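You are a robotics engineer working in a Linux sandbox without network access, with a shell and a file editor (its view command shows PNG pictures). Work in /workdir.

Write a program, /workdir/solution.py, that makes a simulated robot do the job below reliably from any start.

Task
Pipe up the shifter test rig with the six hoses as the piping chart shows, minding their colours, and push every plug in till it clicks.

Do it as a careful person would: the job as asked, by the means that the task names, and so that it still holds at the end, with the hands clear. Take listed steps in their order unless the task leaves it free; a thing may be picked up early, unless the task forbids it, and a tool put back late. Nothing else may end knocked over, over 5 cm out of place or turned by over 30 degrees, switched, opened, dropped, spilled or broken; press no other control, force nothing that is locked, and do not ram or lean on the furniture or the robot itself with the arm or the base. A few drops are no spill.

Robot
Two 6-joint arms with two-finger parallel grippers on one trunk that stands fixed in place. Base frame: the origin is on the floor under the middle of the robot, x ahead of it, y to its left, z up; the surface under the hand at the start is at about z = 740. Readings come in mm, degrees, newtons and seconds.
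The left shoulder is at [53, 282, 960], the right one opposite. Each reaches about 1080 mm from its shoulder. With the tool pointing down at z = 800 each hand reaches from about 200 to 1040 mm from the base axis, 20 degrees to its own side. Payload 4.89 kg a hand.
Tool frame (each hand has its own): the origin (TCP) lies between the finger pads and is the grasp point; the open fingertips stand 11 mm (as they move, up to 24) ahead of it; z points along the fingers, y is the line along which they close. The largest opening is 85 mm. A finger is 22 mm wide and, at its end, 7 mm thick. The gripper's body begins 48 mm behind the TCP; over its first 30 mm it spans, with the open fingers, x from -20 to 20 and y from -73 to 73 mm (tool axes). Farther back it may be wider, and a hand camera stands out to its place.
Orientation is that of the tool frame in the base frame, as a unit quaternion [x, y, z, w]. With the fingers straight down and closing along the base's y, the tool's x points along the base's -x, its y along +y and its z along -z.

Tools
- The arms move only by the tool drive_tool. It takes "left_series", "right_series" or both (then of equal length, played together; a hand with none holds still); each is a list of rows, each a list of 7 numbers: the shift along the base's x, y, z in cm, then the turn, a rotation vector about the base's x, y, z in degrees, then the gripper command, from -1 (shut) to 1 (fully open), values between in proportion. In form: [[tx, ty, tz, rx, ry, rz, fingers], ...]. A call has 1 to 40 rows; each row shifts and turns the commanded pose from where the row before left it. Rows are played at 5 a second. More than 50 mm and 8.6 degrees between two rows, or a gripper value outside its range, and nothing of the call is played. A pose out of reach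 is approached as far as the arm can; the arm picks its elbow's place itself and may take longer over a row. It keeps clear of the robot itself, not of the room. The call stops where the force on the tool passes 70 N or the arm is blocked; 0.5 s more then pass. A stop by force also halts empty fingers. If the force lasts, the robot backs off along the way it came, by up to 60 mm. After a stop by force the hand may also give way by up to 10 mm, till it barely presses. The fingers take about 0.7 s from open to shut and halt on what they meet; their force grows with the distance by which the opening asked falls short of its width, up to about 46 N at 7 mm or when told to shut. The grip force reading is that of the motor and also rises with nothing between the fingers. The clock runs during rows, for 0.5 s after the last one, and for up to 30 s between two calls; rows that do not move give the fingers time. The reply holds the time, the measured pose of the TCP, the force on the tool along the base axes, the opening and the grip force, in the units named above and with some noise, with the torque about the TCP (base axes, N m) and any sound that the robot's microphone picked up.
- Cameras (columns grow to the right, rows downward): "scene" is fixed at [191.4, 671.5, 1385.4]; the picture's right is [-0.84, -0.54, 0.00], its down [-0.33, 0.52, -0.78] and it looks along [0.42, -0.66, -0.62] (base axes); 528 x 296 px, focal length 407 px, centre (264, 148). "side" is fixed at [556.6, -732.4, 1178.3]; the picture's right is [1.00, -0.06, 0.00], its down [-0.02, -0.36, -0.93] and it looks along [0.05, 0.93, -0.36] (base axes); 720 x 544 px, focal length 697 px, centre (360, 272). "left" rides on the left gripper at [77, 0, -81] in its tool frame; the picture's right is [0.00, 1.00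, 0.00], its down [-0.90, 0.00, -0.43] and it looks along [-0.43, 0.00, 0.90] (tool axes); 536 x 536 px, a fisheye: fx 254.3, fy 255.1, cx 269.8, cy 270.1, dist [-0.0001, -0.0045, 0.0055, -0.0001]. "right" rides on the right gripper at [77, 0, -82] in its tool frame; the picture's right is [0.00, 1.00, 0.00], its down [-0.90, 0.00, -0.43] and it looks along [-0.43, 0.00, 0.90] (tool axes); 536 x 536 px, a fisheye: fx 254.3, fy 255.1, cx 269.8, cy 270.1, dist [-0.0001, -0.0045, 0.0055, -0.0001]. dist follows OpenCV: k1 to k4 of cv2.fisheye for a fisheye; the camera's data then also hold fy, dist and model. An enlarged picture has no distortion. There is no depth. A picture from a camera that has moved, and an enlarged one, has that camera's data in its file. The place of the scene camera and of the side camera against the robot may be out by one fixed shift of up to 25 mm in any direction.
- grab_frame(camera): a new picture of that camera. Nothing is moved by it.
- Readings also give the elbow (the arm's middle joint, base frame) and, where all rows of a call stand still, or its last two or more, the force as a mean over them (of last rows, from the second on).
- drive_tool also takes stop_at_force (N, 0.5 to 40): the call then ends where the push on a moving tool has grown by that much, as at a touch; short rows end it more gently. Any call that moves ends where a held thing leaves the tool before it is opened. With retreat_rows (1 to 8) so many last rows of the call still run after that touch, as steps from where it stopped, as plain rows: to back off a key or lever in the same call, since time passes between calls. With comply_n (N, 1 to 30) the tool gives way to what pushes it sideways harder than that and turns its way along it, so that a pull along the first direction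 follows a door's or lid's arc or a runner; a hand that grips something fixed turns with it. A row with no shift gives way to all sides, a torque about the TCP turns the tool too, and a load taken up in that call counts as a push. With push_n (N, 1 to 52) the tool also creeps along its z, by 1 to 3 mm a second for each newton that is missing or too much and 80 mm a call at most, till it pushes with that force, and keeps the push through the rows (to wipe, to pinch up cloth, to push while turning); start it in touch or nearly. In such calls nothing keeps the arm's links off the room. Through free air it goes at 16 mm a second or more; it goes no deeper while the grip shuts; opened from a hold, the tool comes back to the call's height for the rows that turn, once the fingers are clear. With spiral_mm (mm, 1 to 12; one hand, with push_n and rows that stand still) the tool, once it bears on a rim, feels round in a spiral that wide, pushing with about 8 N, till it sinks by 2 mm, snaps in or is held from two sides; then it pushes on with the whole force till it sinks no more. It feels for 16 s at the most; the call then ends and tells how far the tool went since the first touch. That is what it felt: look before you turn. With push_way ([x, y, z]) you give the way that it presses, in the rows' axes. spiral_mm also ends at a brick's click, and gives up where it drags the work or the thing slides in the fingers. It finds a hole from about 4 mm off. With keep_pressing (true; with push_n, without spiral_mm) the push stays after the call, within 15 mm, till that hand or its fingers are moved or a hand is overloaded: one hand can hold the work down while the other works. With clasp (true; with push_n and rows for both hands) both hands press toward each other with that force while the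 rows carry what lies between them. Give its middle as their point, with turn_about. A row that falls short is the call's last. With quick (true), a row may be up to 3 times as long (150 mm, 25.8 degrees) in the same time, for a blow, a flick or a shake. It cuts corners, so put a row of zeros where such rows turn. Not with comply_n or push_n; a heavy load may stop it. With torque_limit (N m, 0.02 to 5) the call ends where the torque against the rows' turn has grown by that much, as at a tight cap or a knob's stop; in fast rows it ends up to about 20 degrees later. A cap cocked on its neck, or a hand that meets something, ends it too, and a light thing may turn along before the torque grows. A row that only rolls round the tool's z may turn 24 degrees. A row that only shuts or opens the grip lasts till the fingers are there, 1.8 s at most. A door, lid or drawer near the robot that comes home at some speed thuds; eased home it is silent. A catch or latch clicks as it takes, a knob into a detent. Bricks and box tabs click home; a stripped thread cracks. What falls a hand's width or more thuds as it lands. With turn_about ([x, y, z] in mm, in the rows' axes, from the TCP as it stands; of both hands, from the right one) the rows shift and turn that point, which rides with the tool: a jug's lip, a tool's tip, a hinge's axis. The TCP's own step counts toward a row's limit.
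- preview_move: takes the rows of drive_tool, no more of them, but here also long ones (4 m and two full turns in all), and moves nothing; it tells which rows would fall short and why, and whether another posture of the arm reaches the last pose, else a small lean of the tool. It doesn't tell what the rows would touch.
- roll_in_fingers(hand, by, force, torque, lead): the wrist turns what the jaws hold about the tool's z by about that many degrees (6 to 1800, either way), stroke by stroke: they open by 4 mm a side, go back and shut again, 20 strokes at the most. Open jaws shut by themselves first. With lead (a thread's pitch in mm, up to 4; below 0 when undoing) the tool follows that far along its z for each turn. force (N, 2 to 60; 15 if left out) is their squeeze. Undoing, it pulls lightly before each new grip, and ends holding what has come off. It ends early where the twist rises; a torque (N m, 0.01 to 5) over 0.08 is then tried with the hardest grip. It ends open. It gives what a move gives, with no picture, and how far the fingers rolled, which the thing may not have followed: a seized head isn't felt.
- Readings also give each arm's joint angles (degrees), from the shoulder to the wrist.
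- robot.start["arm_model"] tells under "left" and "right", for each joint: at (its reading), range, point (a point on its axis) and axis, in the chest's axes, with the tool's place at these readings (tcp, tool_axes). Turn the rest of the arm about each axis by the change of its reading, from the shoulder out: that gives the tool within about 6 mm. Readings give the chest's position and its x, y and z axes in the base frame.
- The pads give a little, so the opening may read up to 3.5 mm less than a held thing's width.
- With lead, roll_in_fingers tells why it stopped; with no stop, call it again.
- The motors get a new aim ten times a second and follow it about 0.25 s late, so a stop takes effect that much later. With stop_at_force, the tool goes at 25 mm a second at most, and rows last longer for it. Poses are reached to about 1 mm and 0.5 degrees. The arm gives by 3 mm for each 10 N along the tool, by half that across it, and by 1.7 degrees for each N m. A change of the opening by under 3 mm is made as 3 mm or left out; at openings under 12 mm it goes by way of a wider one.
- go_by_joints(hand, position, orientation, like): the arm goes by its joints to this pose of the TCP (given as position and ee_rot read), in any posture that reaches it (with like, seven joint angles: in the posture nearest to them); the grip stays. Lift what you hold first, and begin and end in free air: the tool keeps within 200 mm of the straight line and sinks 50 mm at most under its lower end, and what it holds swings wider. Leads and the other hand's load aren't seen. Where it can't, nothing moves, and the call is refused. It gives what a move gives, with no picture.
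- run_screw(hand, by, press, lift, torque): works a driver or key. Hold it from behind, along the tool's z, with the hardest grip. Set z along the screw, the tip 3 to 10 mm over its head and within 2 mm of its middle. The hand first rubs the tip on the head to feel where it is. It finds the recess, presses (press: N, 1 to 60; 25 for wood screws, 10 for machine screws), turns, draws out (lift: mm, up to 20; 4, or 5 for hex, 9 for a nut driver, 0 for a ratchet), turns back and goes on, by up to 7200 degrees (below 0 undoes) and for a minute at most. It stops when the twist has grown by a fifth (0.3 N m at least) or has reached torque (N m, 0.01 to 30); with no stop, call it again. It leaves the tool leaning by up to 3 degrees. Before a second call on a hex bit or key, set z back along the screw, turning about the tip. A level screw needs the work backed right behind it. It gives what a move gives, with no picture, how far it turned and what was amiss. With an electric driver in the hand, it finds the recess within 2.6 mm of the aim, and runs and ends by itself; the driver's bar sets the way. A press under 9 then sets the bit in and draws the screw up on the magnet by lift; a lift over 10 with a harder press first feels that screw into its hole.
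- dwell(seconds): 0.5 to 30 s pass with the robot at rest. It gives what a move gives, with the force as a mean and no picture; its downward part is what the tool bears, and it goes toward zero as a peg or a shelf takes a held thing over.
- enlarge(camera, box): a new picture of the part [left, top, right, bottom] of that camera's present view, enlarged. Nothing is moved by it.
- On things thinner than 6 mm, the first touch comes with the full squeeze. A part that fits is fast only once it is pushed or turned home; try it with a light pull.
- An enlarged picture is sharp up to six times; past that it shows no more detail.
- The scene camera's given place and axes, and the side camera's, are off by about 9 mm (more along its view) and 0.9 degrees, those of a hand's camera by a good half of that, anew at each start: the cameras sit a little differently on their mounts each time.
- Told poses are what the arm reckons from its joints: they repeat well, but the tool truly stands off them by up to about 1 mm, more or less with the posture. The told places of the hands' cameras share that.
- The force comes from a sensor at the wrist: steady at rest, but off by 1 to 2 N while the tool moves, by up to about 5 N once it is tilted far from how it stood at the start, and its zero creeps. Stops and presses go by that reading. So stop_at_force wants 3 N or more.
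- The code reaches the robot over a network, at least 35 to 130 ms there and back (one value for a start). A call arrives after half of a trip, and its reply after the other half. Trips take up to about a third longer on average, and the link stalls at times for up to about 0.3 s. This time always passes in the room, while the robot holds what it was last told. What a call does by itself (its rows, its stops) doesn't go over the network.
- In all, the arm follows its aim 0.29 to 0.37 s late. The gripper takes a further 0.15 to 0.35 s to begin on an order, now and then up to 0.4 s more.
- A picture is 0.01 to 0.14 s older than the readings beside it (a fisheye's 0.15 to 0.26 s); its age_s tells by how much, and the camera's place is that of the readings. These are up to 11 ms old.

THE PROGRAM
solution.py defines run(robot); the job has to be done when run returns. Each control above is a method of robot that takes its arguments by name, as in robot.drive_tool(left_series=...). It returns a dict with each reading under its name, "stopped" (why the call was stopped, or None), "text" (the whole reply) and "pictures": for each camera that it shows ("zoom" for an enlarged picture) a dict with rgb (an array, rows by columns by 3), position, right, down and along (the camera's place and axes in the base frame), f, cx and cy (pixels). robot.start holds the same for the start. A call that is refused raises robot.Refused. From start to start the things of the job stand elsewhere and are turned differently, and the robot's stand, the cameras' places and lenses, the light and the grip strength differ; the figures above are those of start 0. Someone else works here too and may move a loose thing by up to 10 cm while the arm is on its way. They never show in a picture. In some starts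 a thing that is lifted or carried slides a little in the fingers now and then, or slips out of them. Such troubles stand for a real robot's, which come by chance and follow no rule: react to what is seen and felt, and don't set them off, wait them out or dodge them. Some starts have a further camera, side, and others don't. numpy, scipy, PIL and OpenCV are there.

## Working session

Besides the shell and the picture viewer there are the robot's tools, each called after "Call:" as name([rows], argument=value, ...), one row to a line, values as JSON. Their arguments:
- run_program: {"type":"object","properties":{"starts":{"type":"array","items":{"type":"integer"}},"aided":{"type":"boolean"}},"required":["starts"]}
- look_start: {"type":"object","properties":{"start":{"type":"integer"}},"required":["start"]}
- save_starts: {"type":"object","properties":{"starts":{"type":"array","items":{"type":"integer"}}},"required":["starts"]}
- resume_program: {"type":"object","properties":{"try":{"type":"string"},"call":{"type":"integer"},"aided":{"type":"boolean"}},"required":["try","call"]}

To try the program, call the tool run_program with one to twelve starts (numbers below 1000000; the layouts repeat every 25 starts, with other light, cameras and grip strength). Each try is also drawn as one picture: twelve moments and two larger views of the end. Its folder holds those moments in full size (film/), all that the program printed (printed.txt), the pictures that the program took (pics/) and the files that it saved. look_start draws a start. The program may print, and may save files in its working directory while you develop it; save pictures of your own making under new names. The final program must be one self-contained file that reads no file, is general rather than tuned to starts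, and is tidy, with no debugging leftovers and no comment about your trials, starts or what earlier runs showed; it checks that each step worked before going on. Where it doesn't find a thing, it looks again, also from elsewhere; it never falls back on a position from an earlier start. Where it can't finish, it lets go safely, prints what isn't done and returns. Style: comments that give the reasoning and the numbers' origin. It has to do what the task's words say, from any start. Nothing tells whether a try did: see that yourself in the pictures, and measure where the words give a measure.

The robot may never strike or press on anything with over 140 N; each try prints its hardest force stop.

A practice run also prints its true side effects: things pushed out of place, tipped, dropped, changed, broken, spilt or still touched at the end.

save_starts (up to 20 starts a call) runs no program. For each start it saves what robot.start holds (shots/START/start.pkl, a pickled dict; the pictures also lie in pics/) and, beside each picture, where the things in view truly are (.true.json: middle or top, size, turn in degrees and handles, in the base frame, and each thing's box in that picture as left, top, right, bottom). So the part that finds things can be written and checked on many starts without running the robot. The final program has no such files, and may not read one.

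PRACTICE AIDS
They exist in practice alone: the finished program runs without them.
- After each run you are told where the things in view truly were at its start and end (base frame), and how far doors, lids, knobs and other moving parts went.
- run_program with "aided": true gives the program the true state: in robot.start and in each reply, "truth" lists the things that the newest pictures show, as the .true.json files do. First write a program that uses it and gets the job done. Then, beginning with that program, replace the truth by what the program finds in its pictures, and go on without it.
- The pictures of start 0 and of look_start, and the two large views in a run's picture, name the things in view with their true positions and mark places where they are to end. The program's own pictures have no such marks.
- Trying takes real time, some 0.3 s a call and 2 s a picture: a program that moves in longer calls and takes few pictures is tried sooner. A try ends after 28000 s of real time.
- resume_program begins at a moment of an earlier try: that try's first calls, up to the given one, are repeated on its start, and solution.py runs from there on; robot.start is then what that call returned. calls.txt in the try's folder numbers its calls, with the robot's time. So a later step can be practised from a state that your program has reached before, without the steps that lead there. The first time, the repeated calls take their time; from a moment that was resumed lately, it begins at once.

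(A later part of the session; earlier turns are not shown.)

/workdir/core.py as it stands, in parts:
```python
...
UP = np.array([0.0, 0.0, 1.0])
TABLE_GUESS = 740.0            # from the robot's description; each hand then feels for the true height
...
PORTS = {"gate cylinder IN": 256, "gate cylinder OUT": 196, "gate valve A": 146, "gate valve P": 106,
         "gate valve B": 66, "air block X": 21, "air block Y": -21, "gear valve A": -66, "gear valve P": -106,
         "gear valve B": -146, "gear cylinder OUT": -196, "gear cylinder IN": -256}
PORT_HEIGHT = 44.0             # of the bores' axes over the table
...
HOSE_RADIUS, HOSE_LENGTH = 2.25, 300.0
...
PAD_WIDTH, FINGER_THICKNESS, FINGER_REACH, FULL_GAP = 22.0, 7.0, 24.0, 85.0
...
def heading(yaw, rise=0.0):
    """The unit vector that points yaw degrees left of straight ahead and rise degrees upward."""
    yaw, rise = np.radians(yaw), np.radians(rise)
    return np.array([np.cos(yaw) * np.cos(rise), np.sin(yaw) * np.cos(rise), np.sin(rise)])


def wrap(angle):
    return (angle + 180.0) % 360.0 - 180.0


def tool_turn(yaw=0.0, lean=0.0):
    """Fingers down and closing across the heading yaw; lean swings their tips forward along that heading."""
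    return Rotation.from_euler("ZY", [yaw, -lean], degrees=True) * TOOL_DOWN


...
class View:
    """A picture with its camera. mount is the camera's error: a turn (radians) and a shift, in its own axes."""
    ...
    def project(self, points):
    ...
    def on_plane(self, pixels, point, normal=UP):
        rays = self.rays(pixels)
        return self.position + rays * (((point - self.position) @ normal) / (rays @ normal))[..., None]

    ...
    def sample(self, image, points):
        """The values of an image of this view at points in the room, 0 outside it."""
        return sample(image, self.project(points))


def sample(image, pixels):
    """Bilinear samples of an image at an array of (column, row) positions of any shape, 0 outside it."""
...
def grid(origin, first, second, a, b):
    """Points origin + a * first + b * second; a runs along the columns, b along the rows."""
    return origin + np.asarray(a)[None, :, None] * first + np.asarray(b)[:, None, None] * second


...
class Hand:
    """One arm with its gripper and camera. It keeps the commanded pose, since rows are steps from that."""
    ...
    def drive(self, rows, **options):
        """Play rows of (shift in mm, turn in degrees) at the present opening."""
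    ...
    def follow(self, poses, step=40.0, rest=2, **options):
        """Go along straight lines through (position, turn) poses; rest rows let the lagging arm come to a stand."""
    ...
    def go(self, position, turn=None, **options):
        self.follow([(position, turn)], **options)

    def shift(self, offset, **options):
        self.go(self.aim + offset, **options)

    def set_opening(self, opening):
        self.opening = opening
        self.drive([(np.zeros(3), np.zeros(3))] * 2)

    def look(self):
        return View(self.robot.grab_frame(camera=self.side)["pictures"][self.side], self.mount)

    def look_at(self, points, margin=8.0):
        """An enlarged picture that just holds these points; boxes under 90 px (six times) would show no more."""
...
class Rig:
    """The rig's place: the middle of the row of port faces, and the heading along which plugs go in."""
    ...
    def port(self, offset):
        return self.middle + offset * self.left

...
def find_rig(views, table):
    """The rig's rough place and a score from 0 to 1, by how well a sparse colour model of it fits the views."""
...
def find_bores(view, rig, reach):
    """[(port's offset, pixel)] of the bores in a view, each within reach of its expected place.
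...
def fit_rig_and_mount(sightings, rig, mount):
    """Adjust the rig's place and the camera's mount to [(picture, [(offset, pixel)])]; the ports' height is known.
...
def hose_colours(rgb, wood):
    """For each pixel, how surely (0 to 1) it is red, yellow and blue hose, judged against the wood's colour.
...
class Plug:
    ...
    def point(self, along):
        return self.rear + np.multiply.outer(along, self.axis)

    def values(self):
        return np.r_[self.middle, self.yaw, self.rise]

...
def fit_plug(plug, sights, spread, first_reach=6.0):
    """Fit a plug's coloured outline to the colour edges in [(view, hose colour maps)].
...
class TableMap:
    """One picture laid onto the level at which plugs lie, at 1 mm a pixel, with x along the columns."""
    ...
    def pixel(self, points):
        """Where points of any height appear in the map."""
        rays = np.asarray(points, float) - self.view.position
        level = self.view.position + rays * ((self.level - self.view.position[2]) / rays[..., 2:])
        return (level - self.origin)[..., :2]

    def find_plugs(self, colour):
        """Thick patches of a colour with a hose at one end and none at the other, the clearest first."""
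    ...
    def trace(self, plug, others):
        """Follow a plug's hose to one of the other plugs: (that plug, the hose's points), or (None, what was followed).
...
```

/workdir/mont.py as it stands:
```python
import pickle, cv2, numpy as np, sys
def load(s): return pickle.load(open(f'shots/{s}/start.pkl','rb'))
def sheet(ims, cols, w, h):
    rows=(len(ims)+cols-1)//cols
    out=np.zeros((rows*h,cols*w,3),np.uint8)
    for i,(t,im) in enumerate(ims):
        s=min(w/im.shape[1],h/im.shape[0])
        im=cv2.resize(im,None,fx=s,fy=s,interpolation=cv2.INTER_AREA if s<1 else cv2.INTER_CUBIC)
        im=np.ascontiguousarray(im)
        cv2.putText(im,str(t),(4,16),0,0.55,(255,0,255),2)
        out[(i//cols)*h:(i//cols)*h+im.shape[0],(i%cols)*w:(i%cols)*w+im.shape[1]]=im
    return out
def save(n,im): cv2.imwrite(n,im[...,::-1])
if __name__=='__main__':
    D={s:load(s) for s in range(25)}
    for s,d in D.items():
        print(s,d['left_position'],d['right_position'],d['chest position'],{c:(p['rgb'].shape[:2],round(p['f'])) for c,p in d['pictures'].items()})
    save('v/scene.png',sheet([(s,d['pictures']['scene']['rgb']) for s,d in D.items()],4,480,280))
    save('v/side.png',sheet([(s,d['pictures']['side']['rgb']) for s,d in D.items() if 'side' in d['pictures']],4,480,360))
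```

```bash
cd /workdir; sed -i 's/^TAPER, BARREL_END, NUT_END, PLUG_LENGTH = .*/TAPER, BARREL_END, NUT_END, PLUG_LENGTH = 6.0, 25.5, 33.0, 45.0/; s/^REAR_RADIUS, BARREL_RADIUS = .*/REAR_RADIUS, BARREL_RADIUS = 3.8, 7.25/; s/^HOSE_RADIUS, HOSE_LENGTH = .*/HOSE_RADIUS, HOSE_LENGTH = 2.25, 306.0/' src/a_base.py; cat src/a_base.py src/b_rig.py src/c_hose.py > core.py
cat > t8.py <<'E'
from mont import *
from core import *
ims=[]
for s in range(25):
    st=load(s); V=[View(st['pictures'][h]) for h in('left','right')]
    rig,sc=find_rig(V,740)
    o=rig.middle.copy(); o[2]=747
    P=grid(o,-rig.left,-rig.inward,np.arange(-470,400,1.),np.arange(-40,400,1.))
    A=[v.sample(v.rgb,P) for v in V]
    d=[np.linalg.norm(P-v.position,axis=-1)+1000*(a.max(-1)<60) for v,a in zip(V,A)]
    im=np.where((d[0]<d[1])[...,None],A[0],A[1]).copy()
    for u in PORTS.values(): cv2.circle(im,(470-u,40),4,(0,255,0),-1)
    ims.append((s,im))
save('v/lay1.png',sheet(ims[:15],3,600,304))
save('v/lay2.png',sheet(ims[15:],3,600,304))
E
python3 t8.py
```

```text
(no output)
```

View /workdir/v/lay1.png

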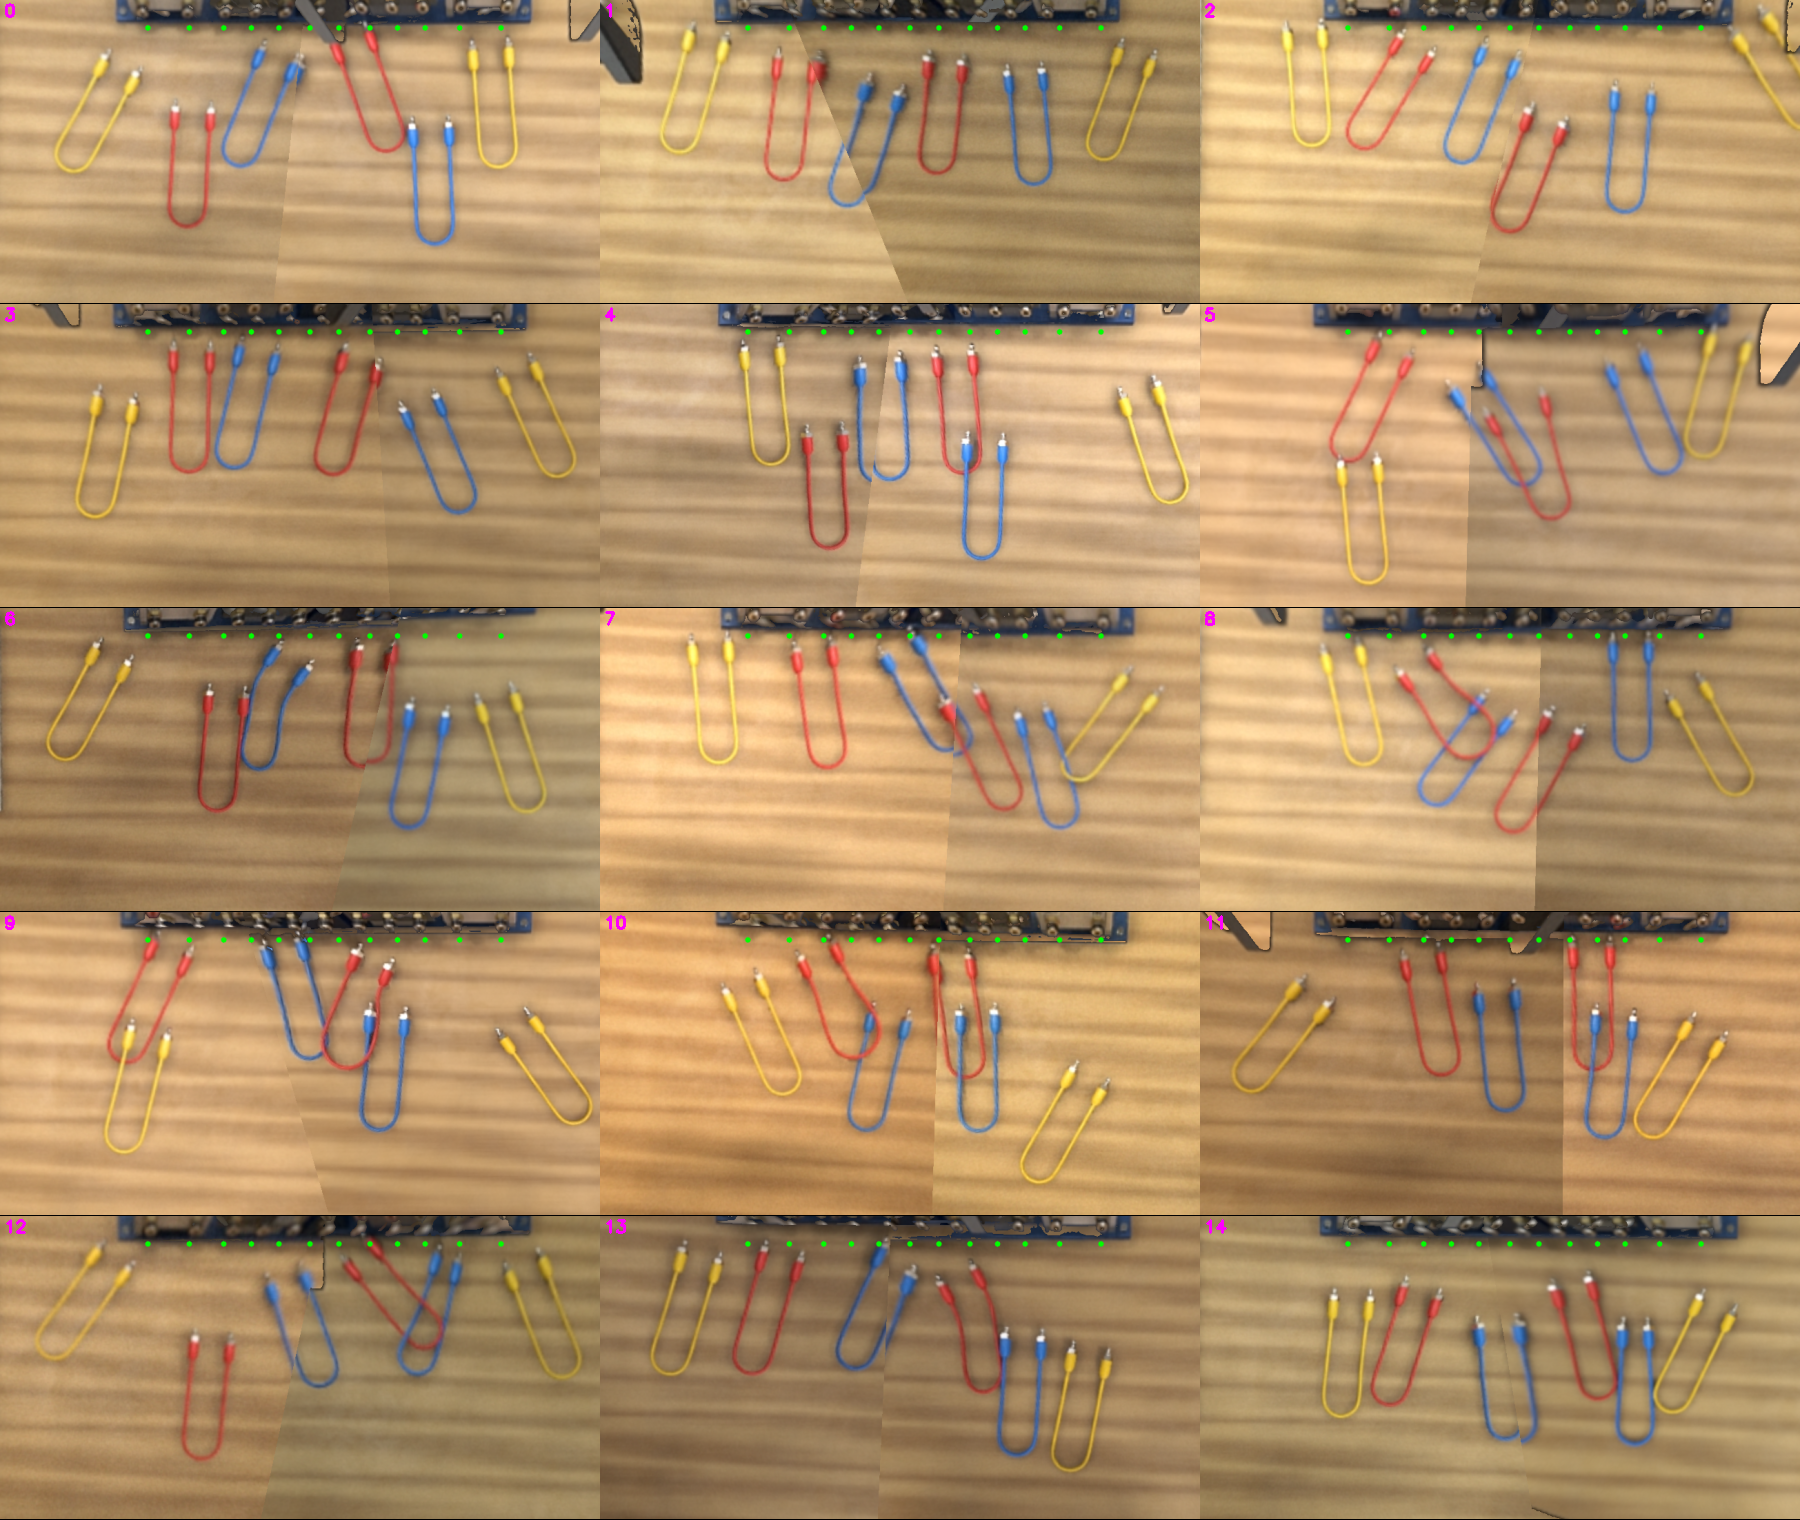

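View /workdir/v/lay2.png

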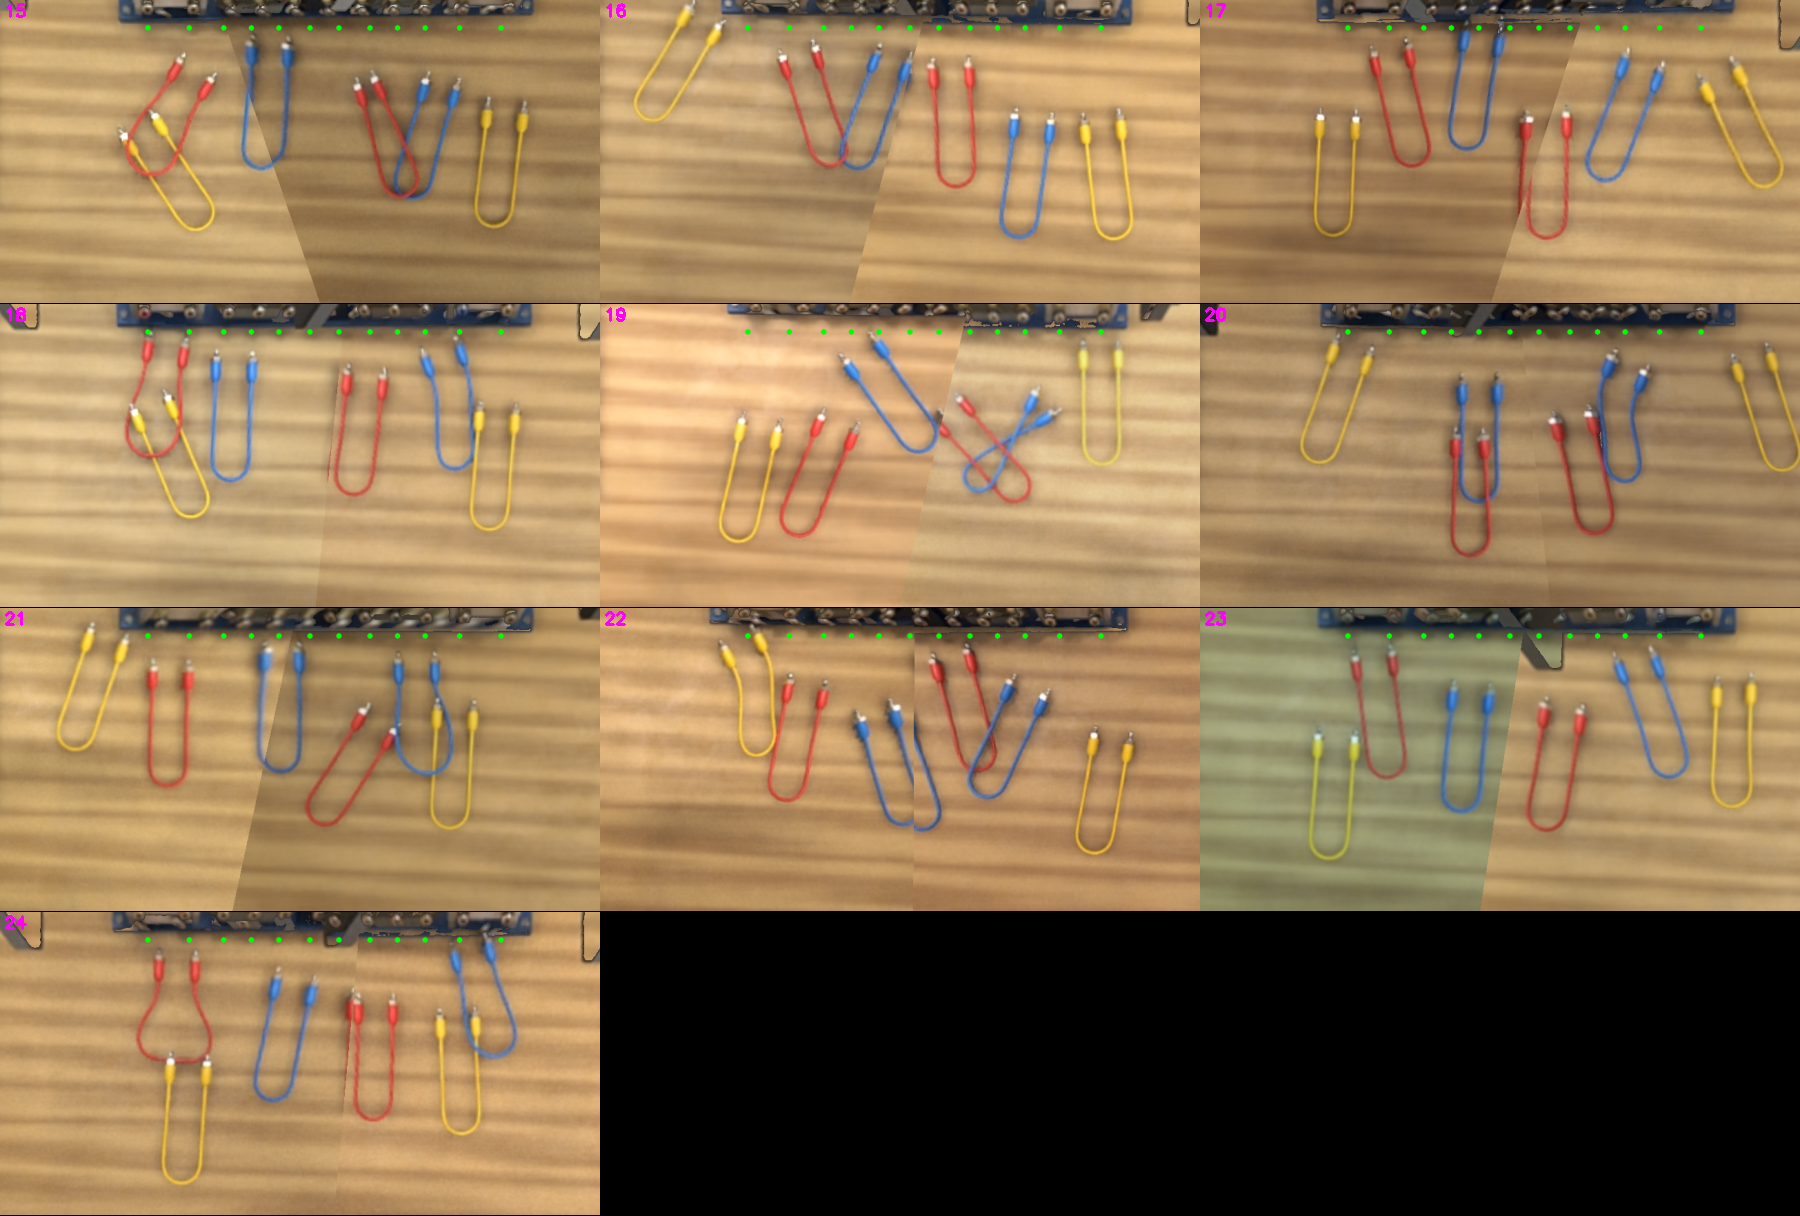

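```bash
cd /workdir; cat > src/d_work.py <<'E'

GRASP_HEIGHT = FINGER_REACH + 2.0      # of the TCP over the table: the fingertips stay 2 mm clear of it
GRASP_POINT = 13.5                     # from a plug's rear; the 22 mm pads then hold the barrel and leave the nut free
SEAT_DEPTH = 12.0                      # the whole nipple goes into the port


def feel_table(hand, spot):
    """Touch the table with the shut fingers at a free spot and keep its height."""
    hand.opening = 0.0
    above = spot + (FINGER_REACH + 20) * UP
    hand.follow([(above + 130 * UP, tool_turn()), (above, None)])
    hand.shift(-50 * UP, step=2, rest=0, stop_at_force=4)
    touched = bool(hand.stopped)
    hand.wait(2)
    if touched:
        hand.table = hand.position[2] - FINGER_REACH
    hand.opening = FULL_GAP
    hand.shift(100 * UP, rest=0)
    return touched


def calibrate(hand, rough):
    """Find the ports, and with them how the hand's camera sits, from five sides. True if all views agree."""
    hand.rig = Rig([*rough.middle[:2], hand.table + PORT_HEIGHT], rough.yaw)
    pictures = []
    for offset, yaw, lean, back, up, width in [(110, 0, 25, 110, 140, 130), (110, 35, 22, 70, 100, 130),
                                               (110, -35, 22, 70, 100, 130), (190, 0, 15, 50, 75, 95), (60, 0, 15, 50, 75, 95)]:
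        rig, offset = hand.rig, offset * hand.sign
        hand.go(rig.port(offset) - back * heading(rig.yaw + yaw) + up * UP, tool_turn(rig.yaw + yaw, lean), rest=3)
        view = hand.look_at([rig.port(offset - width), rig.port(offset + width)])
        bores = find_bores(view, rig, 35 if len(pictures) < 3 else 10)
        pictures.append((view.picture, bores))
        if bores:
            hand.rig, hand.mount, _ = fit_rig_and_mount([p for p in pictures if p[1]], rig, hand.mount)
    sightings = [(p, find_bores(View(p, hand.mount), hand.rig, 4)) for p, _ in pictures]
    sightings = [s for s in sightings if s[1]]
    if len(sightings) < 4:
        return False
    hand.rig, hand.mount, miss = fit_rig_and_mount(sightings, hand.rig, hand.mount)
    return miss < 0.6


def survey(hand, centre, height=280.0, size=(210, 280)):
    """A map of the table round centre, with the camera that high straight over it."""
    turn = tool_turn(hand.rig.yaw)
    camera = np.array([centre[0], centre[1], hand.table + height])
    hand.go(camera - turn.apply(hand.camera_offset), turn, rest=3)
    return TableMap(hand.look(), hand, np.round(camera[:2] - size), np.round(camera[:2] + size))


def sight_of(hand, plug, reach=40.0):
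    view = hand.look_at(grid(plug.middle, plug.axis, plug.side, [-reach, reach], [-reach, reach]))
    return view, hose_colours(view.rgb, hand.wood)
E
python3 - <<'E'
import re
p='/workdir/src/a_base.py'; s=open(p).read()
s=s.replace('''    def set_opening(self, opening):
        self.opening = opening
        self.drive([(np.zeros(3), np.zeros(3))] * 2)
''','''    def wait(self, rows, **options):
        self.drive([(np.zeros(3), np.zeros(3))] * rows, **options)

    def place(self, position, turn, via=()):
        """Go to a pose in free air, and take out what is left over from lag or from an earlier stop."""
        self.follow([*via, (position, turn)], rest=4)
        for _ in range(2):
            if self.stopped or (np.linalg.norm(self.position - position) < 0.4 and (self.turn * turn.inv()).magnitude() < 0.005):
                break
            self.aim, self.aim_turn = self.position, self.turn
            self.go(position, turn, rest=3)

    def set_opening(self, opening):
        self.opening = opening
        self.wait(2)
''')
open(p,'w').write(s)
E
cat > src/x_dev.py <<'E'

import pickle, os
LOG=[]
def note(*a):
    with open('log.txt','a') as f: print(*[np.round(x,1) if isinstance(x,(np.ndarray,float,np.floating)) else x for x in a],file=f)
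def keep(tag,im):
    LOG.append(tag); cv2.imwrite('dev_%03d_%s.jpg'%(len(LOG),tag),np.ascontiguousarray(im[...,::-1]),[1,88])
def drawmap(M,plugs=(),paths=(),marks=()):
    im=M.view.sample(M.view.rgb,M.points).copy()
    for p in paths: cv2.polylines(im,[np.round(M.pixel(p)).astype(np.int32)],False,(255,255,255),1)
    for p in plugs:
        a,b=np.round(M.pixel(p.point(np.array([0,45.])))).astype(int); cv2.line(im,tuple(map(int,a)),tuple(map(int,b)),(0,0,0),1); cv2.circle(im,tuple(map(int,a)),2,(0,255,0),-1)
    for p in marks: cv2.circle(im,tuple(map(int,np.round(M.pixel(p)))),4,(255,0,255),1)
    return np.ascontiguousarray(im.transpose(1,0,2)[::-1,::-1])
def state(h,tag): note(tag,h.position,'aim-err',h.aim-h.position,'F',h.force,'gap',h.gap,h.stopped,h.heard)
def dump(hands,name): pickle.dump({s:(h.mount,h.table,h.wood,h.rig and (h.rig.middle,h.rig.yaw),h.opening,h.lens,h.camera_offset,h.camera_axes) for s,h in hands.items()},open(name,'wb'))
def undump(robot,name):
    D=pickle.load(open(name,'rb')); H={}
    robot.start['pictures']={s:D[s][5] for s in D}
    for s,d in D.items():
        h=H[s]=Hand(robot,s); h.mount,h.table,h.wood,r,h.opening,h.lens,h.camera_offset,h.camera_axes=d; h.rig=r and Rig(*r)
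    return H
def outside(robot,cam,centre,half=200):
    v=View(pickle.load(open('/workdir/shots/0/start.pkl','rb'))['pictures'][cam]); c=v.project(centre); r=half*v.focal[0]/np.linalg.norm(centre-v.position)
    H,W=v.rgb.shape[:2]
    return robot.enlarge(camera=cam,box=[int(max(0,c[0]-r)),int(max(0,c[1]-r)),int(min(W,c[0]+r)),int(min(H,c[1]+r))])['pictures']['zoom']['rgb']
E
cat > src/x_exp.py <<'E'

def run(robot):
    hands={s:Hand(robot,s) for s in('left','right')}
    rig0,score=find_rig([View(robot.start['pictures'][s]) for s in hands],TABLE_GUESS)
    def park(h): h.go([480,h.sign*400,1020],tool_turn(),rest=0)
    park(hands['right'])
    for s,h in hands.items():
        note(feel_table(h,np.array([rig0.middle[0]-400,h.sign*200,h.table])),h.table)
        note(calibrate(h,rig0),h.rig.middle,h.rig.yaw,h.mount[3:])
        h.shift(80*UP,rest=0); park(h)
    h.wait(3)
    dump(hands,'state.pkl')
E
cat > mk.sh <<'E'
cd /workdir; cat src/a_base.py src/b_rig.py src/c_hose.py src/d_work.py > core.py; cat core.py src/x_dev.py src/x_exp.py > solution.py; python3 -c "import solution"
E
cat > sh.py <<'E'
from mont import *
import glob
run=sorted(glob.glob('runs/*'))[-1] if sys.argv[1]=='-' else glob.glob('runs/'+sys.argv[1])[0]
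F=sorted(glob.glob(run+'/dev_*'+(sys.argv[2] if len(sys.argv)>2 else '')+'*'))
cols=int(sys.argv[3]) if len(sys.argv)>3 else 4; w=int(sys.argv[4]) if len(sys.argv)>4 else 400
if len(sys.argv)>5: F=[f for f in F if eval(sys.argv[5],{'i':int(f.split('dev_')[1][:3])})]
I=[(f.split('dev_')[1][:-4],cv2.imread(f)[...,::-1]) for f in F]
h=int(max(im.shape[0]/im.shape[1] for _,im in I)*w); h=min(h,w)
save('v/a.png',sheet(I,cols,w,h)); print(len(I))
E
sh mk.sh
```

```text
(no output)
```

Call:
run_program(starts=[0])

```text
start 0: the program ran to its end; ended at 57 s after 34 calls; force stops 0; side effects: none; picture: runs/009_start0/film.png
truly, at the start (base frame, mm): blue hose middle [599.0, 148.0, 743.0]; blue hose plug middle [699.0, 136.0, 747.0], turned -112.0 degrees; blue hose plug middle [680.0, 88.0, 747.0], turned -112.0 degrees; blue hose middle [491.0, -109.0, 743.0]; blue hose plug middle [587.0, -80.0, 747.0], turned -88.0 degrees; blue hose plug middle [589.0, -131.0, 747.0], turned -88.0 degrees; red hose middle [512.0, 240.0, 743.0]; red hose plug middle [611.0, 261.0, 747.0], turned -93.0 degrees; red hose plug middle [608.0, 209.0, 747.0], turned -93.0 degrees; red hose middle [626.0, -25.0, 743.0]; red hose plug middle [709.0, 31.0, 747.0], turned -71.0 degrees; red hose plug middle [726.0, -18.0, 747.0], turned -71.0 degrees; yellow hose middle [589.0, 390.0, 743.0]; yellow hose plug middle [687.0, 365.0, 747.0], turned -119.0 degrees; yellow hose plug middle [661.0, 320.0, 747.0], turned -119.0 degrees; yellow hose middle [603.0, -200.0, 743.0]
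truly, at the end (base frame, mm): blue hose middle [599.0, 148.0, 743.0]; blue hose plug middle [699.0, 136.0, 747.0], turned -112.0 degrees; blue hose plug middle [680.0, 88.0, 747.0], turned -112.0 degrees; blue hose middle [491.0, -109.0, 743.0]; blue hose plug middle [587.0, -80.0, 747.0], turned -88.0 degrees; blue hose plug middle [589.0, -131.0, 747.0], turned -88.0 degrees; red hose middle [512.0, 240.0, 743.0]; red hose plug middle [611.0, 261.0, 747.0], turned -93.0 degrees; red hose plug middle [608.0, 209.0, 747.0], turned -93.0 degrees; red hose middle [626.0, -25.0, 743.0]; red hose plug middle [709.0, 31.0, 747.0], turned -71.0 degrees; red hose plug middle [726.0, -18.0, 747.0], turned -71.0 degrees; yellow hose middle [589.0, 390.0, 743.0]; yellow hose plug middle [687.0, 365.0, 747.0], turned -119.0 degrees; yellow hose plug middle [661.0, 320.0, 747.0], turned -119.0 degrees; yellow hose middle [603.0, -200.0, 743.0]
```

```bash
cd /workdir; cat runs/009_start0/log.txt; cp runs/009_start0/state.pkl v/state0.pkl; tail -2 runs/009_start0/calls.txt
cat > src/x_exp.py <<'E'

def hoses_in(M,colour):
    P=M.find_plugs(colour); H=[]
    for a in P:
        o,path=M.trace(a,[b for b in P if b is not a]); H.append((a,o,path))
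    return H
def look(h,c,tag,colour='yellow'):
    M=survey(h,c); H=hoses_in(M,colour); keep(tag,drawmap(M,[a for a,_,_ in H],[p for _,_,p in H])); return M,H
def pick(h,p):
    h.opening=26
    h.go(p.middle+40*p.axis+55*p.side+100*UP,tool_turn(p.yaw),rest=3); S=[sight_of(h,p)]
    p,sh=fit_plug(p,S,np.array([8,8,1,15,2.]))
    h.place(p.point(GRASP_POINT)+60*UP,tool_turn(p.yaw)); S.append(sight_of(h,p))
    p,sh=fit_plug(p,S,np.array([8,8,5,15,6.])); note('plug',p.middle,p.yaw,p.rise,sh)
    g=p.point(GRASP_POINT); g[2]=h.table+GRASP_HEIGHT
    h.place(g,tool_turn(p.yaw)); h.set_opening(0); state(h,'grasp')
    return p
def run(robot):
    hands=undump(robot,'/workdir/v/state0.pkl'); h=hands['right']; rig=h.rig
    c=rig.port(-200)-200*rig.inward
    M,H=look(h,c,'a')
    a,b,path=H[0]; k=len(path)//2; pt=path[k].copy(); d=path[k+2]-path[k-2]
    pt=M.view.on_plane(M.view.project(pt),np.array([0,0,h.table+HOSE_RADIUS]))
    yaw=np.degrees(np.arctan2(d[1],d[0])); yaw=wrap(yaw+180) if yaw<0 else yaw
    note('apex',pt,yaw)
    h.opening=18
    g=np.array([pt[0],pt[1],h.table+FINGER_REACH+0.7])
    h.place(g+40*UP,tool_turn(yaw)); keep('pre',h.look_at([pt-30,pt+30]).rgb)
    h.place(g,tool_turn(yaw)); state(h,'down'); h.set_opening(0); state(h,'pinch')
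    h.shift(25*UP); state(h,'up'); keep('up',outside(robot,'side',pt+[80,0,0],160)); keep('held',h.look().rgb)
    h.shift(-170*rig.inward,step=25); h.shift(-23*UP); h.set_opening(18); h.shift(60*UP)
    M,H=look(h,c-60*rig.inward,'towed')
    p=max([a for a,_,_ in H],key=lambda p:p.middle[1])
    p=pick(h,p)
    for z in (37,40,40,50,60):
        h.shift(z*UP,rest=3); keep('lift',outside(robot,'side',p.middle+[-50,0,90],170))
    h.shift(-227*UP,step=15); keep('down',outside(robot,'side',p.middle+[-50,0,90],170))
    h.set_opening(26); h.shift(60*UP)
    M,H=look(h,c-60*rig.inward,'after')
E
sh mk.sh
```

```text
True 739.9
True [736.1  47.6 783.9] 0.1 [-4.  -0.6 -3.7]
True 739.8
True [734.6  47.6 783.8] -0.1 [1.8 1.2 1.8]
33 55.4 s drive_tool
34 56.6 s drive_tool
```

Call:
resume_program(try="runs/009_start0", call=34)

```text
start 0: the program ran to its end; ended at 116 s after 44 calls; force stops 0; side effects: none; picture: runs/010_start0/film.png
truly, at the start (base frame, mm): blue hose middle [599.0, 148.0, 743.0]; blue hose plug middle [699.0, 136.0, 747.0], turned -112.0 degrees; blue hose plug middle [680.0, 88.0, 747.0], turned -112.0 degrees; blue hose middle [491.0, -109.0, 743.0]; blue hose plug middle [587.0, -80.0, 747.0], turned -88.0 degrees; blue hose plug middle [589.0, -131.0, 747.0], turned -88.0 degrees; red hose middle [512.0, 240.0, 743.0]; red hose plug middle [611.0, 261.0, 747.0], turned -93.0 degrees; red hose plug middle [608.0, 209.0, 747.0], turned -93.0 degrees; red hose middle [626.0, -25.0, 743.0]; red hose plug middle [709.0, 31.0, 747.0], turned -71.0 degrees; red hose plug middle [726.0, -18.0, 747.0], turned -71.0 degrees; yellow hose middle [589.0, 390.0, 743.0]; yellow hose plug middle [687.0, 365.0, 747.0], turned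 -119.0 degrees; yellow hose plug middle [661.0, 320.0, 747.0], turned -119.0 degrees; yellow hose middle [603.0, -200.0, 743.0]
truly, at the end (base frame, mm): blue hose middle [599.0, 148.0, 743.0]; blue hose plug middle [699.0, 136.0, 747.0], turned -112.0 degrees; blue hose plug middle [680.0, 88.0, 747.0], turned -112.0 degrees; blue hose middle [449.0, -76.0, 743.0]; blue hose plug middle [556.0, -86.0, 747.0], turned -108.0 degrees; blue hose plug middle [518.0, -148.0, 747.0], turned -117.0 degrees; red hose middle [512.0, 240.0, 743.0]; red hose plug middle [611.0, 261.0, 747.0], turned -93.0 degrees; red hose plug middle [608.0, 209.0, 747.0], turned -93.0 degrees; red hose middle [626.0, -25.0, 743.0]; red hose plug middle [709.0, 31.0, 747.0], turned -71.0 degrees; red hose plug middle [726.0, -18.0, 747.0], turned -71.0 degrees; yellow hose middle [589.0, 390.0, 743.0]; yellow hose plug middle [687.0, 365.0, 747.0], turned -119.0 degrees; yellow hose plug middle [661.0, 320.0, 747.0], turned -119.0 degrees; yellow hose middle [428.0, -208.0, 743.0]
```

```bash
cd /workdir; cat runs/010_start0/log.txt; python3 sh.py - '' 4 400
```

```text
apex [ 535.2 -205.9  742. ] 100.7
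down [ 535.1 -206.   764.8] aim-err [ 0.1  0.1 -0.3] F [ 0.3 -0.   0.2] gap 18.0 None 
pinch [ 535.1 -206.1  764.8] aim-err [ 0.1  0.2 -0.3] F [0.4 0.3 0.2] gap 4.5 None 
up [ 534.7 -205.8  789.6] aim-err [ 0.5 -0.1 -0.1] F [ 0.1 -0.1 -0.4] gap 4.5 None 
plug [ 512.2 -173.1  746.3] -3.8 2.0 1.0
grasp [ 512.7 -174.7  764. ] aim-err [0.2 1.6 1.8] F [ -3.4 -10.8  20. ] gap 24.5 None 
12
```

View /workdir/v/a.png

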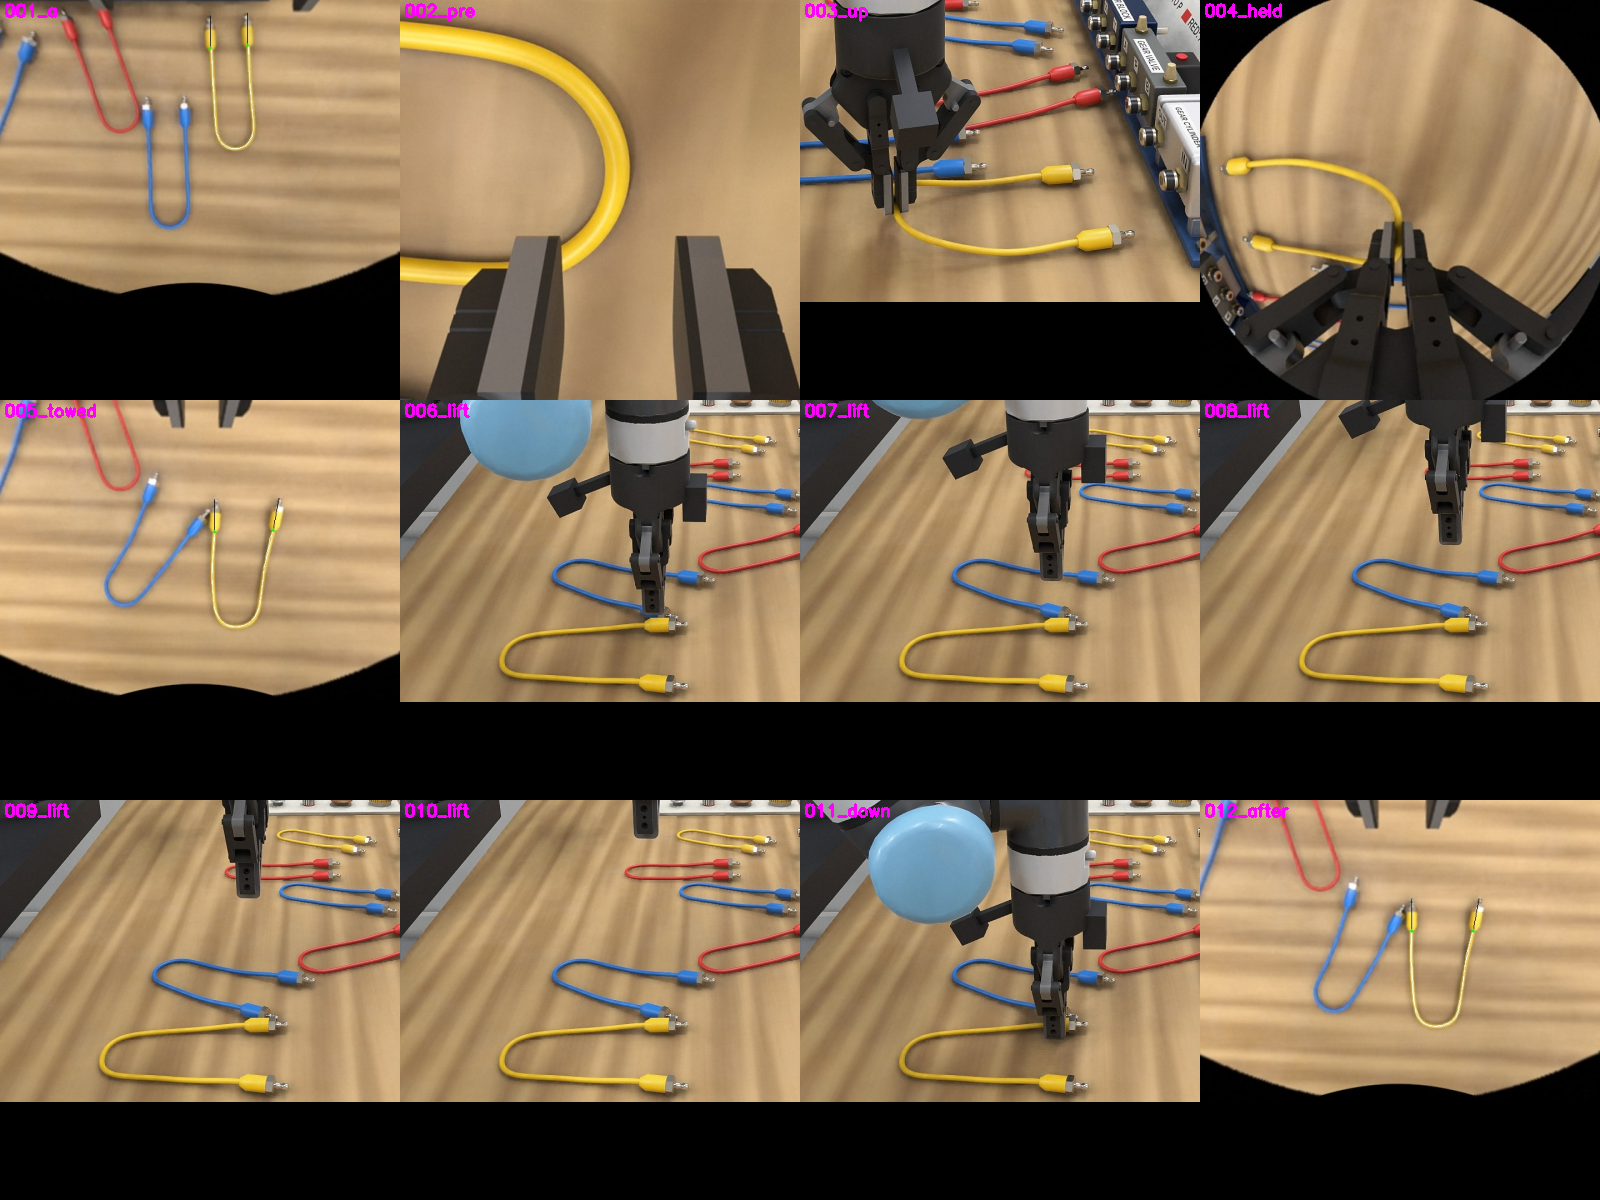

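```bash
cd /workdir; python3 - <<'E'
p='src/x_exp.py'; s=open(p).read()
i=s.index("    a,b,path=H[0]")
s=s[:i]+'''    a,b,path=max(H,key=lambda t:t[0].middle[1]); k=24; pt=path[k].copy(); d=path[k-2]-path[k+2]
    pt=M.view.on_plane(M.view.project(pt),np.array([0,0,h.table+HOSE_RADIUS]))
    yaw=np.degrees(np.arctan2(d[1],d[0]))
    note('leg',pt,yaw)
    h.opening=16
    g=np.array([pt[0],pt[1],h.table+FINGER_REACH+0.7])
    h.place(g,tool_turn(yaw),via=[(g+40*UP,tool_turn(yaw))]); state(h,'down'); h.set_opening(0); state(h,'pinch')
    h.shift(15*UP); 
    h.go(h.aim-200*rig.inward+70*-rig.left,tool_turn(rig.yaw),step=25); h.shift(-14*UP); h.set_opening(16); h.shift(60*UP)
    M,H=look(h,c-60*rig.inward,'towed')
    p=max([a for a,_,_ in H],key=lambda p:p.middle[1])
    p=pick(h,p)
    for z in (37,40,40,50,60):
        h.shift(z*UP,rest=3); keep('lift',outside(robot,'side',p.middle+[-50,0,90],170))
    h.shift(-227*UP,step=15); keep('down',outside(robot,'side',p.middle+[-50,0,90],170))
    h.set_opening(26); h.shift(60*UP)
    M,H=look(h,c-60*rig.inward,'after')
'''
open(p,'w').write(s)
E
sh mk.sh
```

```text
(no output)
```

Call:
resume_program(try="runs/009_start0", call=34)

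```text
start 0: the program ran to its end; ended at 103 s after 36 calls; force stops 1, the hardest at 70 N; side effects: none; picture: runs/011_start0/film.png
truly, at the start (base frame, mm): blue hose middle [599.0, 148.0, 743.0]; blue hose plug middle [699.0, 136.0, 747.0], turned -112.0 degrees; blue hose plug middle [680.0, 88.0, 747.0], turned -112.0 degrees; blue hose middle [491.0, -109.0, 743.0]; blue hose plug middle [587.0, -80.0, 747.0], turned -88.0 degrees; blue hose plug middle [589.0, -131.0, 747.0], turned -88.0 degrees; red hose middle [512.0, 240.0, 743.0]; red hose plug middle [611.0, 261.0, 747.0], turned -93.0 degrees; red hose plug middle [608.0, 209.0, 747.0], turned -93.0 degrees; red hose middle [626.0, -25.0, 743.0]; red hose plug middle [709.0, 31.0, 747.0], turned -71.0 degrees; red hose plug middle [726.0, -18.0, 747.0], turned -71.0 degrees; yellow hose middle [589.0, 390.0, 743.0]; yellow hose plug middle [687.0, 365.0, 747.0], turned -119.0 degrees; yellow hose plug middle [661.0, 320.0, 747.0], turned -119.0 degrees; yellow hose middle [603.0, -200.0, 743.0]
truly, at the end (base frame, mm): blue hose middle [599.0, 148.0, 743.0]; blue hose plug middle [699.0, 136.0, 747.0], turned -112.0 degrees; blue hose plug middle [680.0, 88.0, 747.0], turned -112.0 degrees; blue hose middle [491.0, -109.0, 743.0]; blue hose plug middle [587.0, -80.0, 747.0], turned -88.0 degrees; blue hose plug middle [589.0, -131.0, 747.0], turned -88.0 degrees; red hose middle [512.0, 240.0, 743.0]; red hose plug middle [611.0, 261.0, 747.0], turned -93.0 degrees; red hose plug middle [608.0, 209.0, 747.0], turned -93.0 degrees; red hose middle [626.0, -25.0, 743.0]; red hose plug middle [709.0, 31.0, 747.0], turned -71.0 degrees; red hose plug middle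 [726.0, -18.0, 747.0], turned -71.0 degrees; yellow hose middle [589.0, 390.0, 743.0]; yellow hose plug middle [687.0, 365.0, 747.0], turned -119.0 degrees; yellow hose plug middle [661.0, 320.0, 747.0], turned -119.0 degrees; yellow hose middle [405.0, -262.0, 743.0]
```

```bash
cd /workdir; cat runs/011_start0/log.txt; python3 sh.py - '' 5 330
```

```text
leg [ 581.3 -174.5  742. ] 5.3
down [ 581.  -174.   764.1] aim-err [ 0.3 -0.5  0.4] F [0.3 0.3 0.4] gap 16.0 None 
pinch [ 580.9 -173.9  764.9] aim-err [ 0.4 -0.6 -0.4] F [ 0.3  0.4 -0. ] gap 4.5 None 
plug [ 487.5 -234.6  746.5] 5.3 2.6 1.0
grasp [ 488.1 -235.   778. ] aim-err [0. 0. 0.] F [-0.4  0.4  3.4] gap 0.0 None 
9
```

View /workdir/v/a.png

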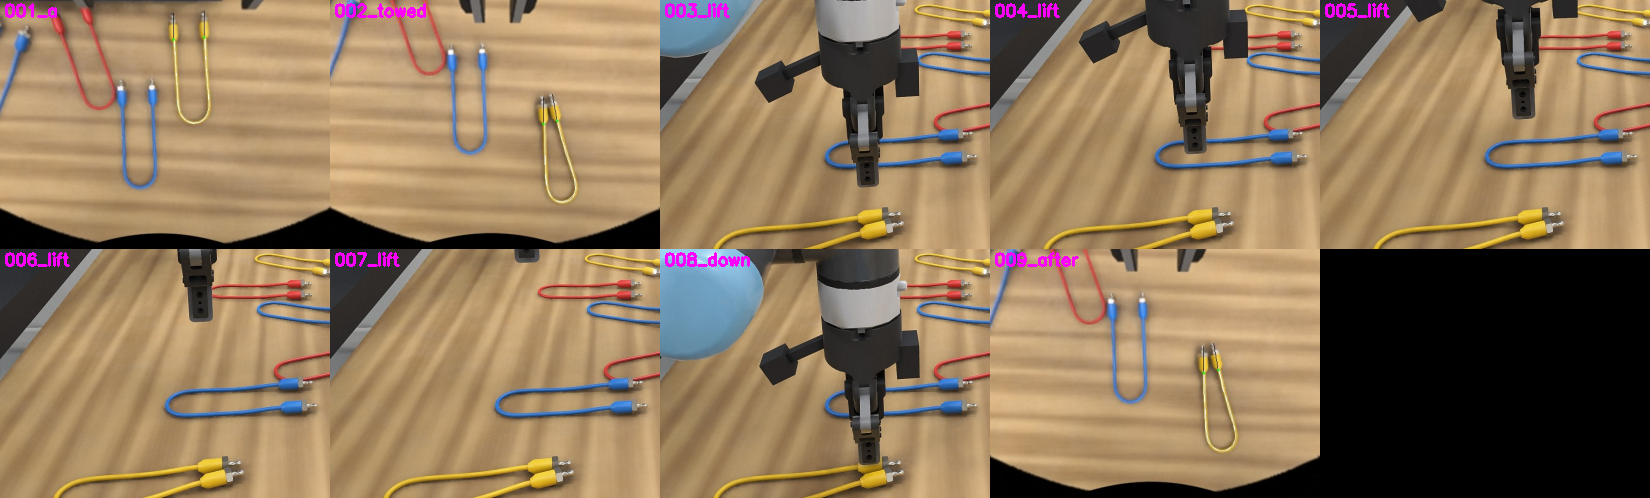

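```bash
cd /workdir; python3 - <<'E'
p='src/x_exp.py'; s=open(p).read()
i=s.index("    a,b,path=max(")
s=s[:i]+'''    p=min([a for a,_,_ in H],key=lambda p:p.middle[1])
    p=pick(h,p)
    def snap(t): keep(t,outside(robot,'side',np.array([600,-230,820.]),190))
    h.shift(37*UP)
    for k in range(3):
        h.shift(-50*rig.left,step=20,rest=3); snap('side')
    h.shift(120*rig.left,step=20,rest=3); snap('back')
    h.shift(-80*rig.inward,step=20,rest=3); snap('push')
    for z in (40,40,50,60,50):
        h.shift(z*UP,rest=3); snap('lift')
    h.shift(-120*UP,step=15); snap('down')
    h.shift(-120*UP,step=15); snap('down')
'''
s=s.replace("h.place(g,tool_turn(p.yaw)); h.set","h.go(g+20*UP); h.go(g,step=5,stop_at_force=6); state(h,'down'); h.set")
open(p,'w').write(s)
E
sh mk.sh
```

```text
(no output)
```

Call:
resume_program(try="runs/009_start0", call=34)

```text
start 0: the program ran to its end; ended at 94 s after 34 calls; force stops 0; side effects: hose yellow1 b is still touched; picture: runs/012_start0/film.png
truly, at the start (base frame, mm): blue hose middle [599.0, 148.0, 743.0]; blue hose plug middle [699.0, 136.0, 747.0], turned -112.0 degrees; blue hose plug middle [680.0, 88.0, 747.0], turned -112.0 degrees; blue hose middle [491.0, -109.0, 743.0]; blue hose plug middle [587.0, -80.0, 747.0], turned -88.0 degrees; blue hose plug middle [589.0, -131.0, 747.0], turned -88.0 degrees; red hose middle [512.0, 240.0, 743.0]; red hose plug middle [611.0, 261.0, 747.0], turned -93.0 degrees; red hose plug middle [608.0, 209.0, 747.0], turned -93.0 degrees; red hose middle [626.0, -25.0, 743.0]; red hose plug middle [709.0, 31.0, 747.0], turned -71.0 degrees; red hose plug middle [726.0, -18.0, 747.0], turned -71.0 degrees; yellow hose middle [589.0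, 390.0, 743.0]; yellow hose plug middle [687.0, 365.0, 747.0], turned -119.0 degrees; yellow hose plug middle [661.0, 320.0, 747.0], turned -119.0 degrees; yellow hose middle [603.0, -200.0, 743.0]
truly, at the end (base frame, mm): blue hose middle [599.0, 148.0, 743.0]; blue hose plug middle [699.0, 136.0, 747.0], turned -112.0 degrees; blue hose plug middle [680.0, 88.0, 747.0], turned -112.0 degrees; blue hose middle [491.0, -109.0, 743.0]; blue hose plug middle [587.0, -80.0, 747.0], turned -88.0 degrees; blue hose plug middle [589.0, -131.0, 747.0], turned -88.0 degrees; red hose middle [512.0, 240.0, 743.0]; red hose plug middle [611.0, 261.0, 747.0], turned -93.0 degrees; red hose plug middle [608.0, 209.0, 747.0], turned -93.0 degrees; red hose middle [626.0, -25.0, 743.0]; red hose plug middle [709.0, 31.0, 747.0], turned -71.0 degrees; red hose plug middle [726.0, -18.0, 747.0], turned -71.0 degrees; yellow hose middle [589.0, 390.0, 743.0]; yellow hose plug middle [687.0, 365.0, 747.0], turned -119.0 degrees; yellow hose plug middle [661.0, 320.0, 747.0], turned -119.0 degrees; yellow hose middle [524.0, -232.0, 755.0]
```

```bash
cd /workdir; cat runs/012_start0/log.txt; python3 sh.py - '' 4 400 'i>1'
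```

```text
plug [ 691.6 -218.3  746. ] 4.6 2.1 1.0
down [ 692.3 -217.8  765.9] aim-err [ 0.1 -0.4 -0.1] F [0.4 0.3 0. ] gap 25.5 None 
grasp [ 692.3 -217.7  766. ] aim-err [ 0.1 -0.5 -0.2] F [0.4 0.4 0.2] gap 14.5 None 
12
```

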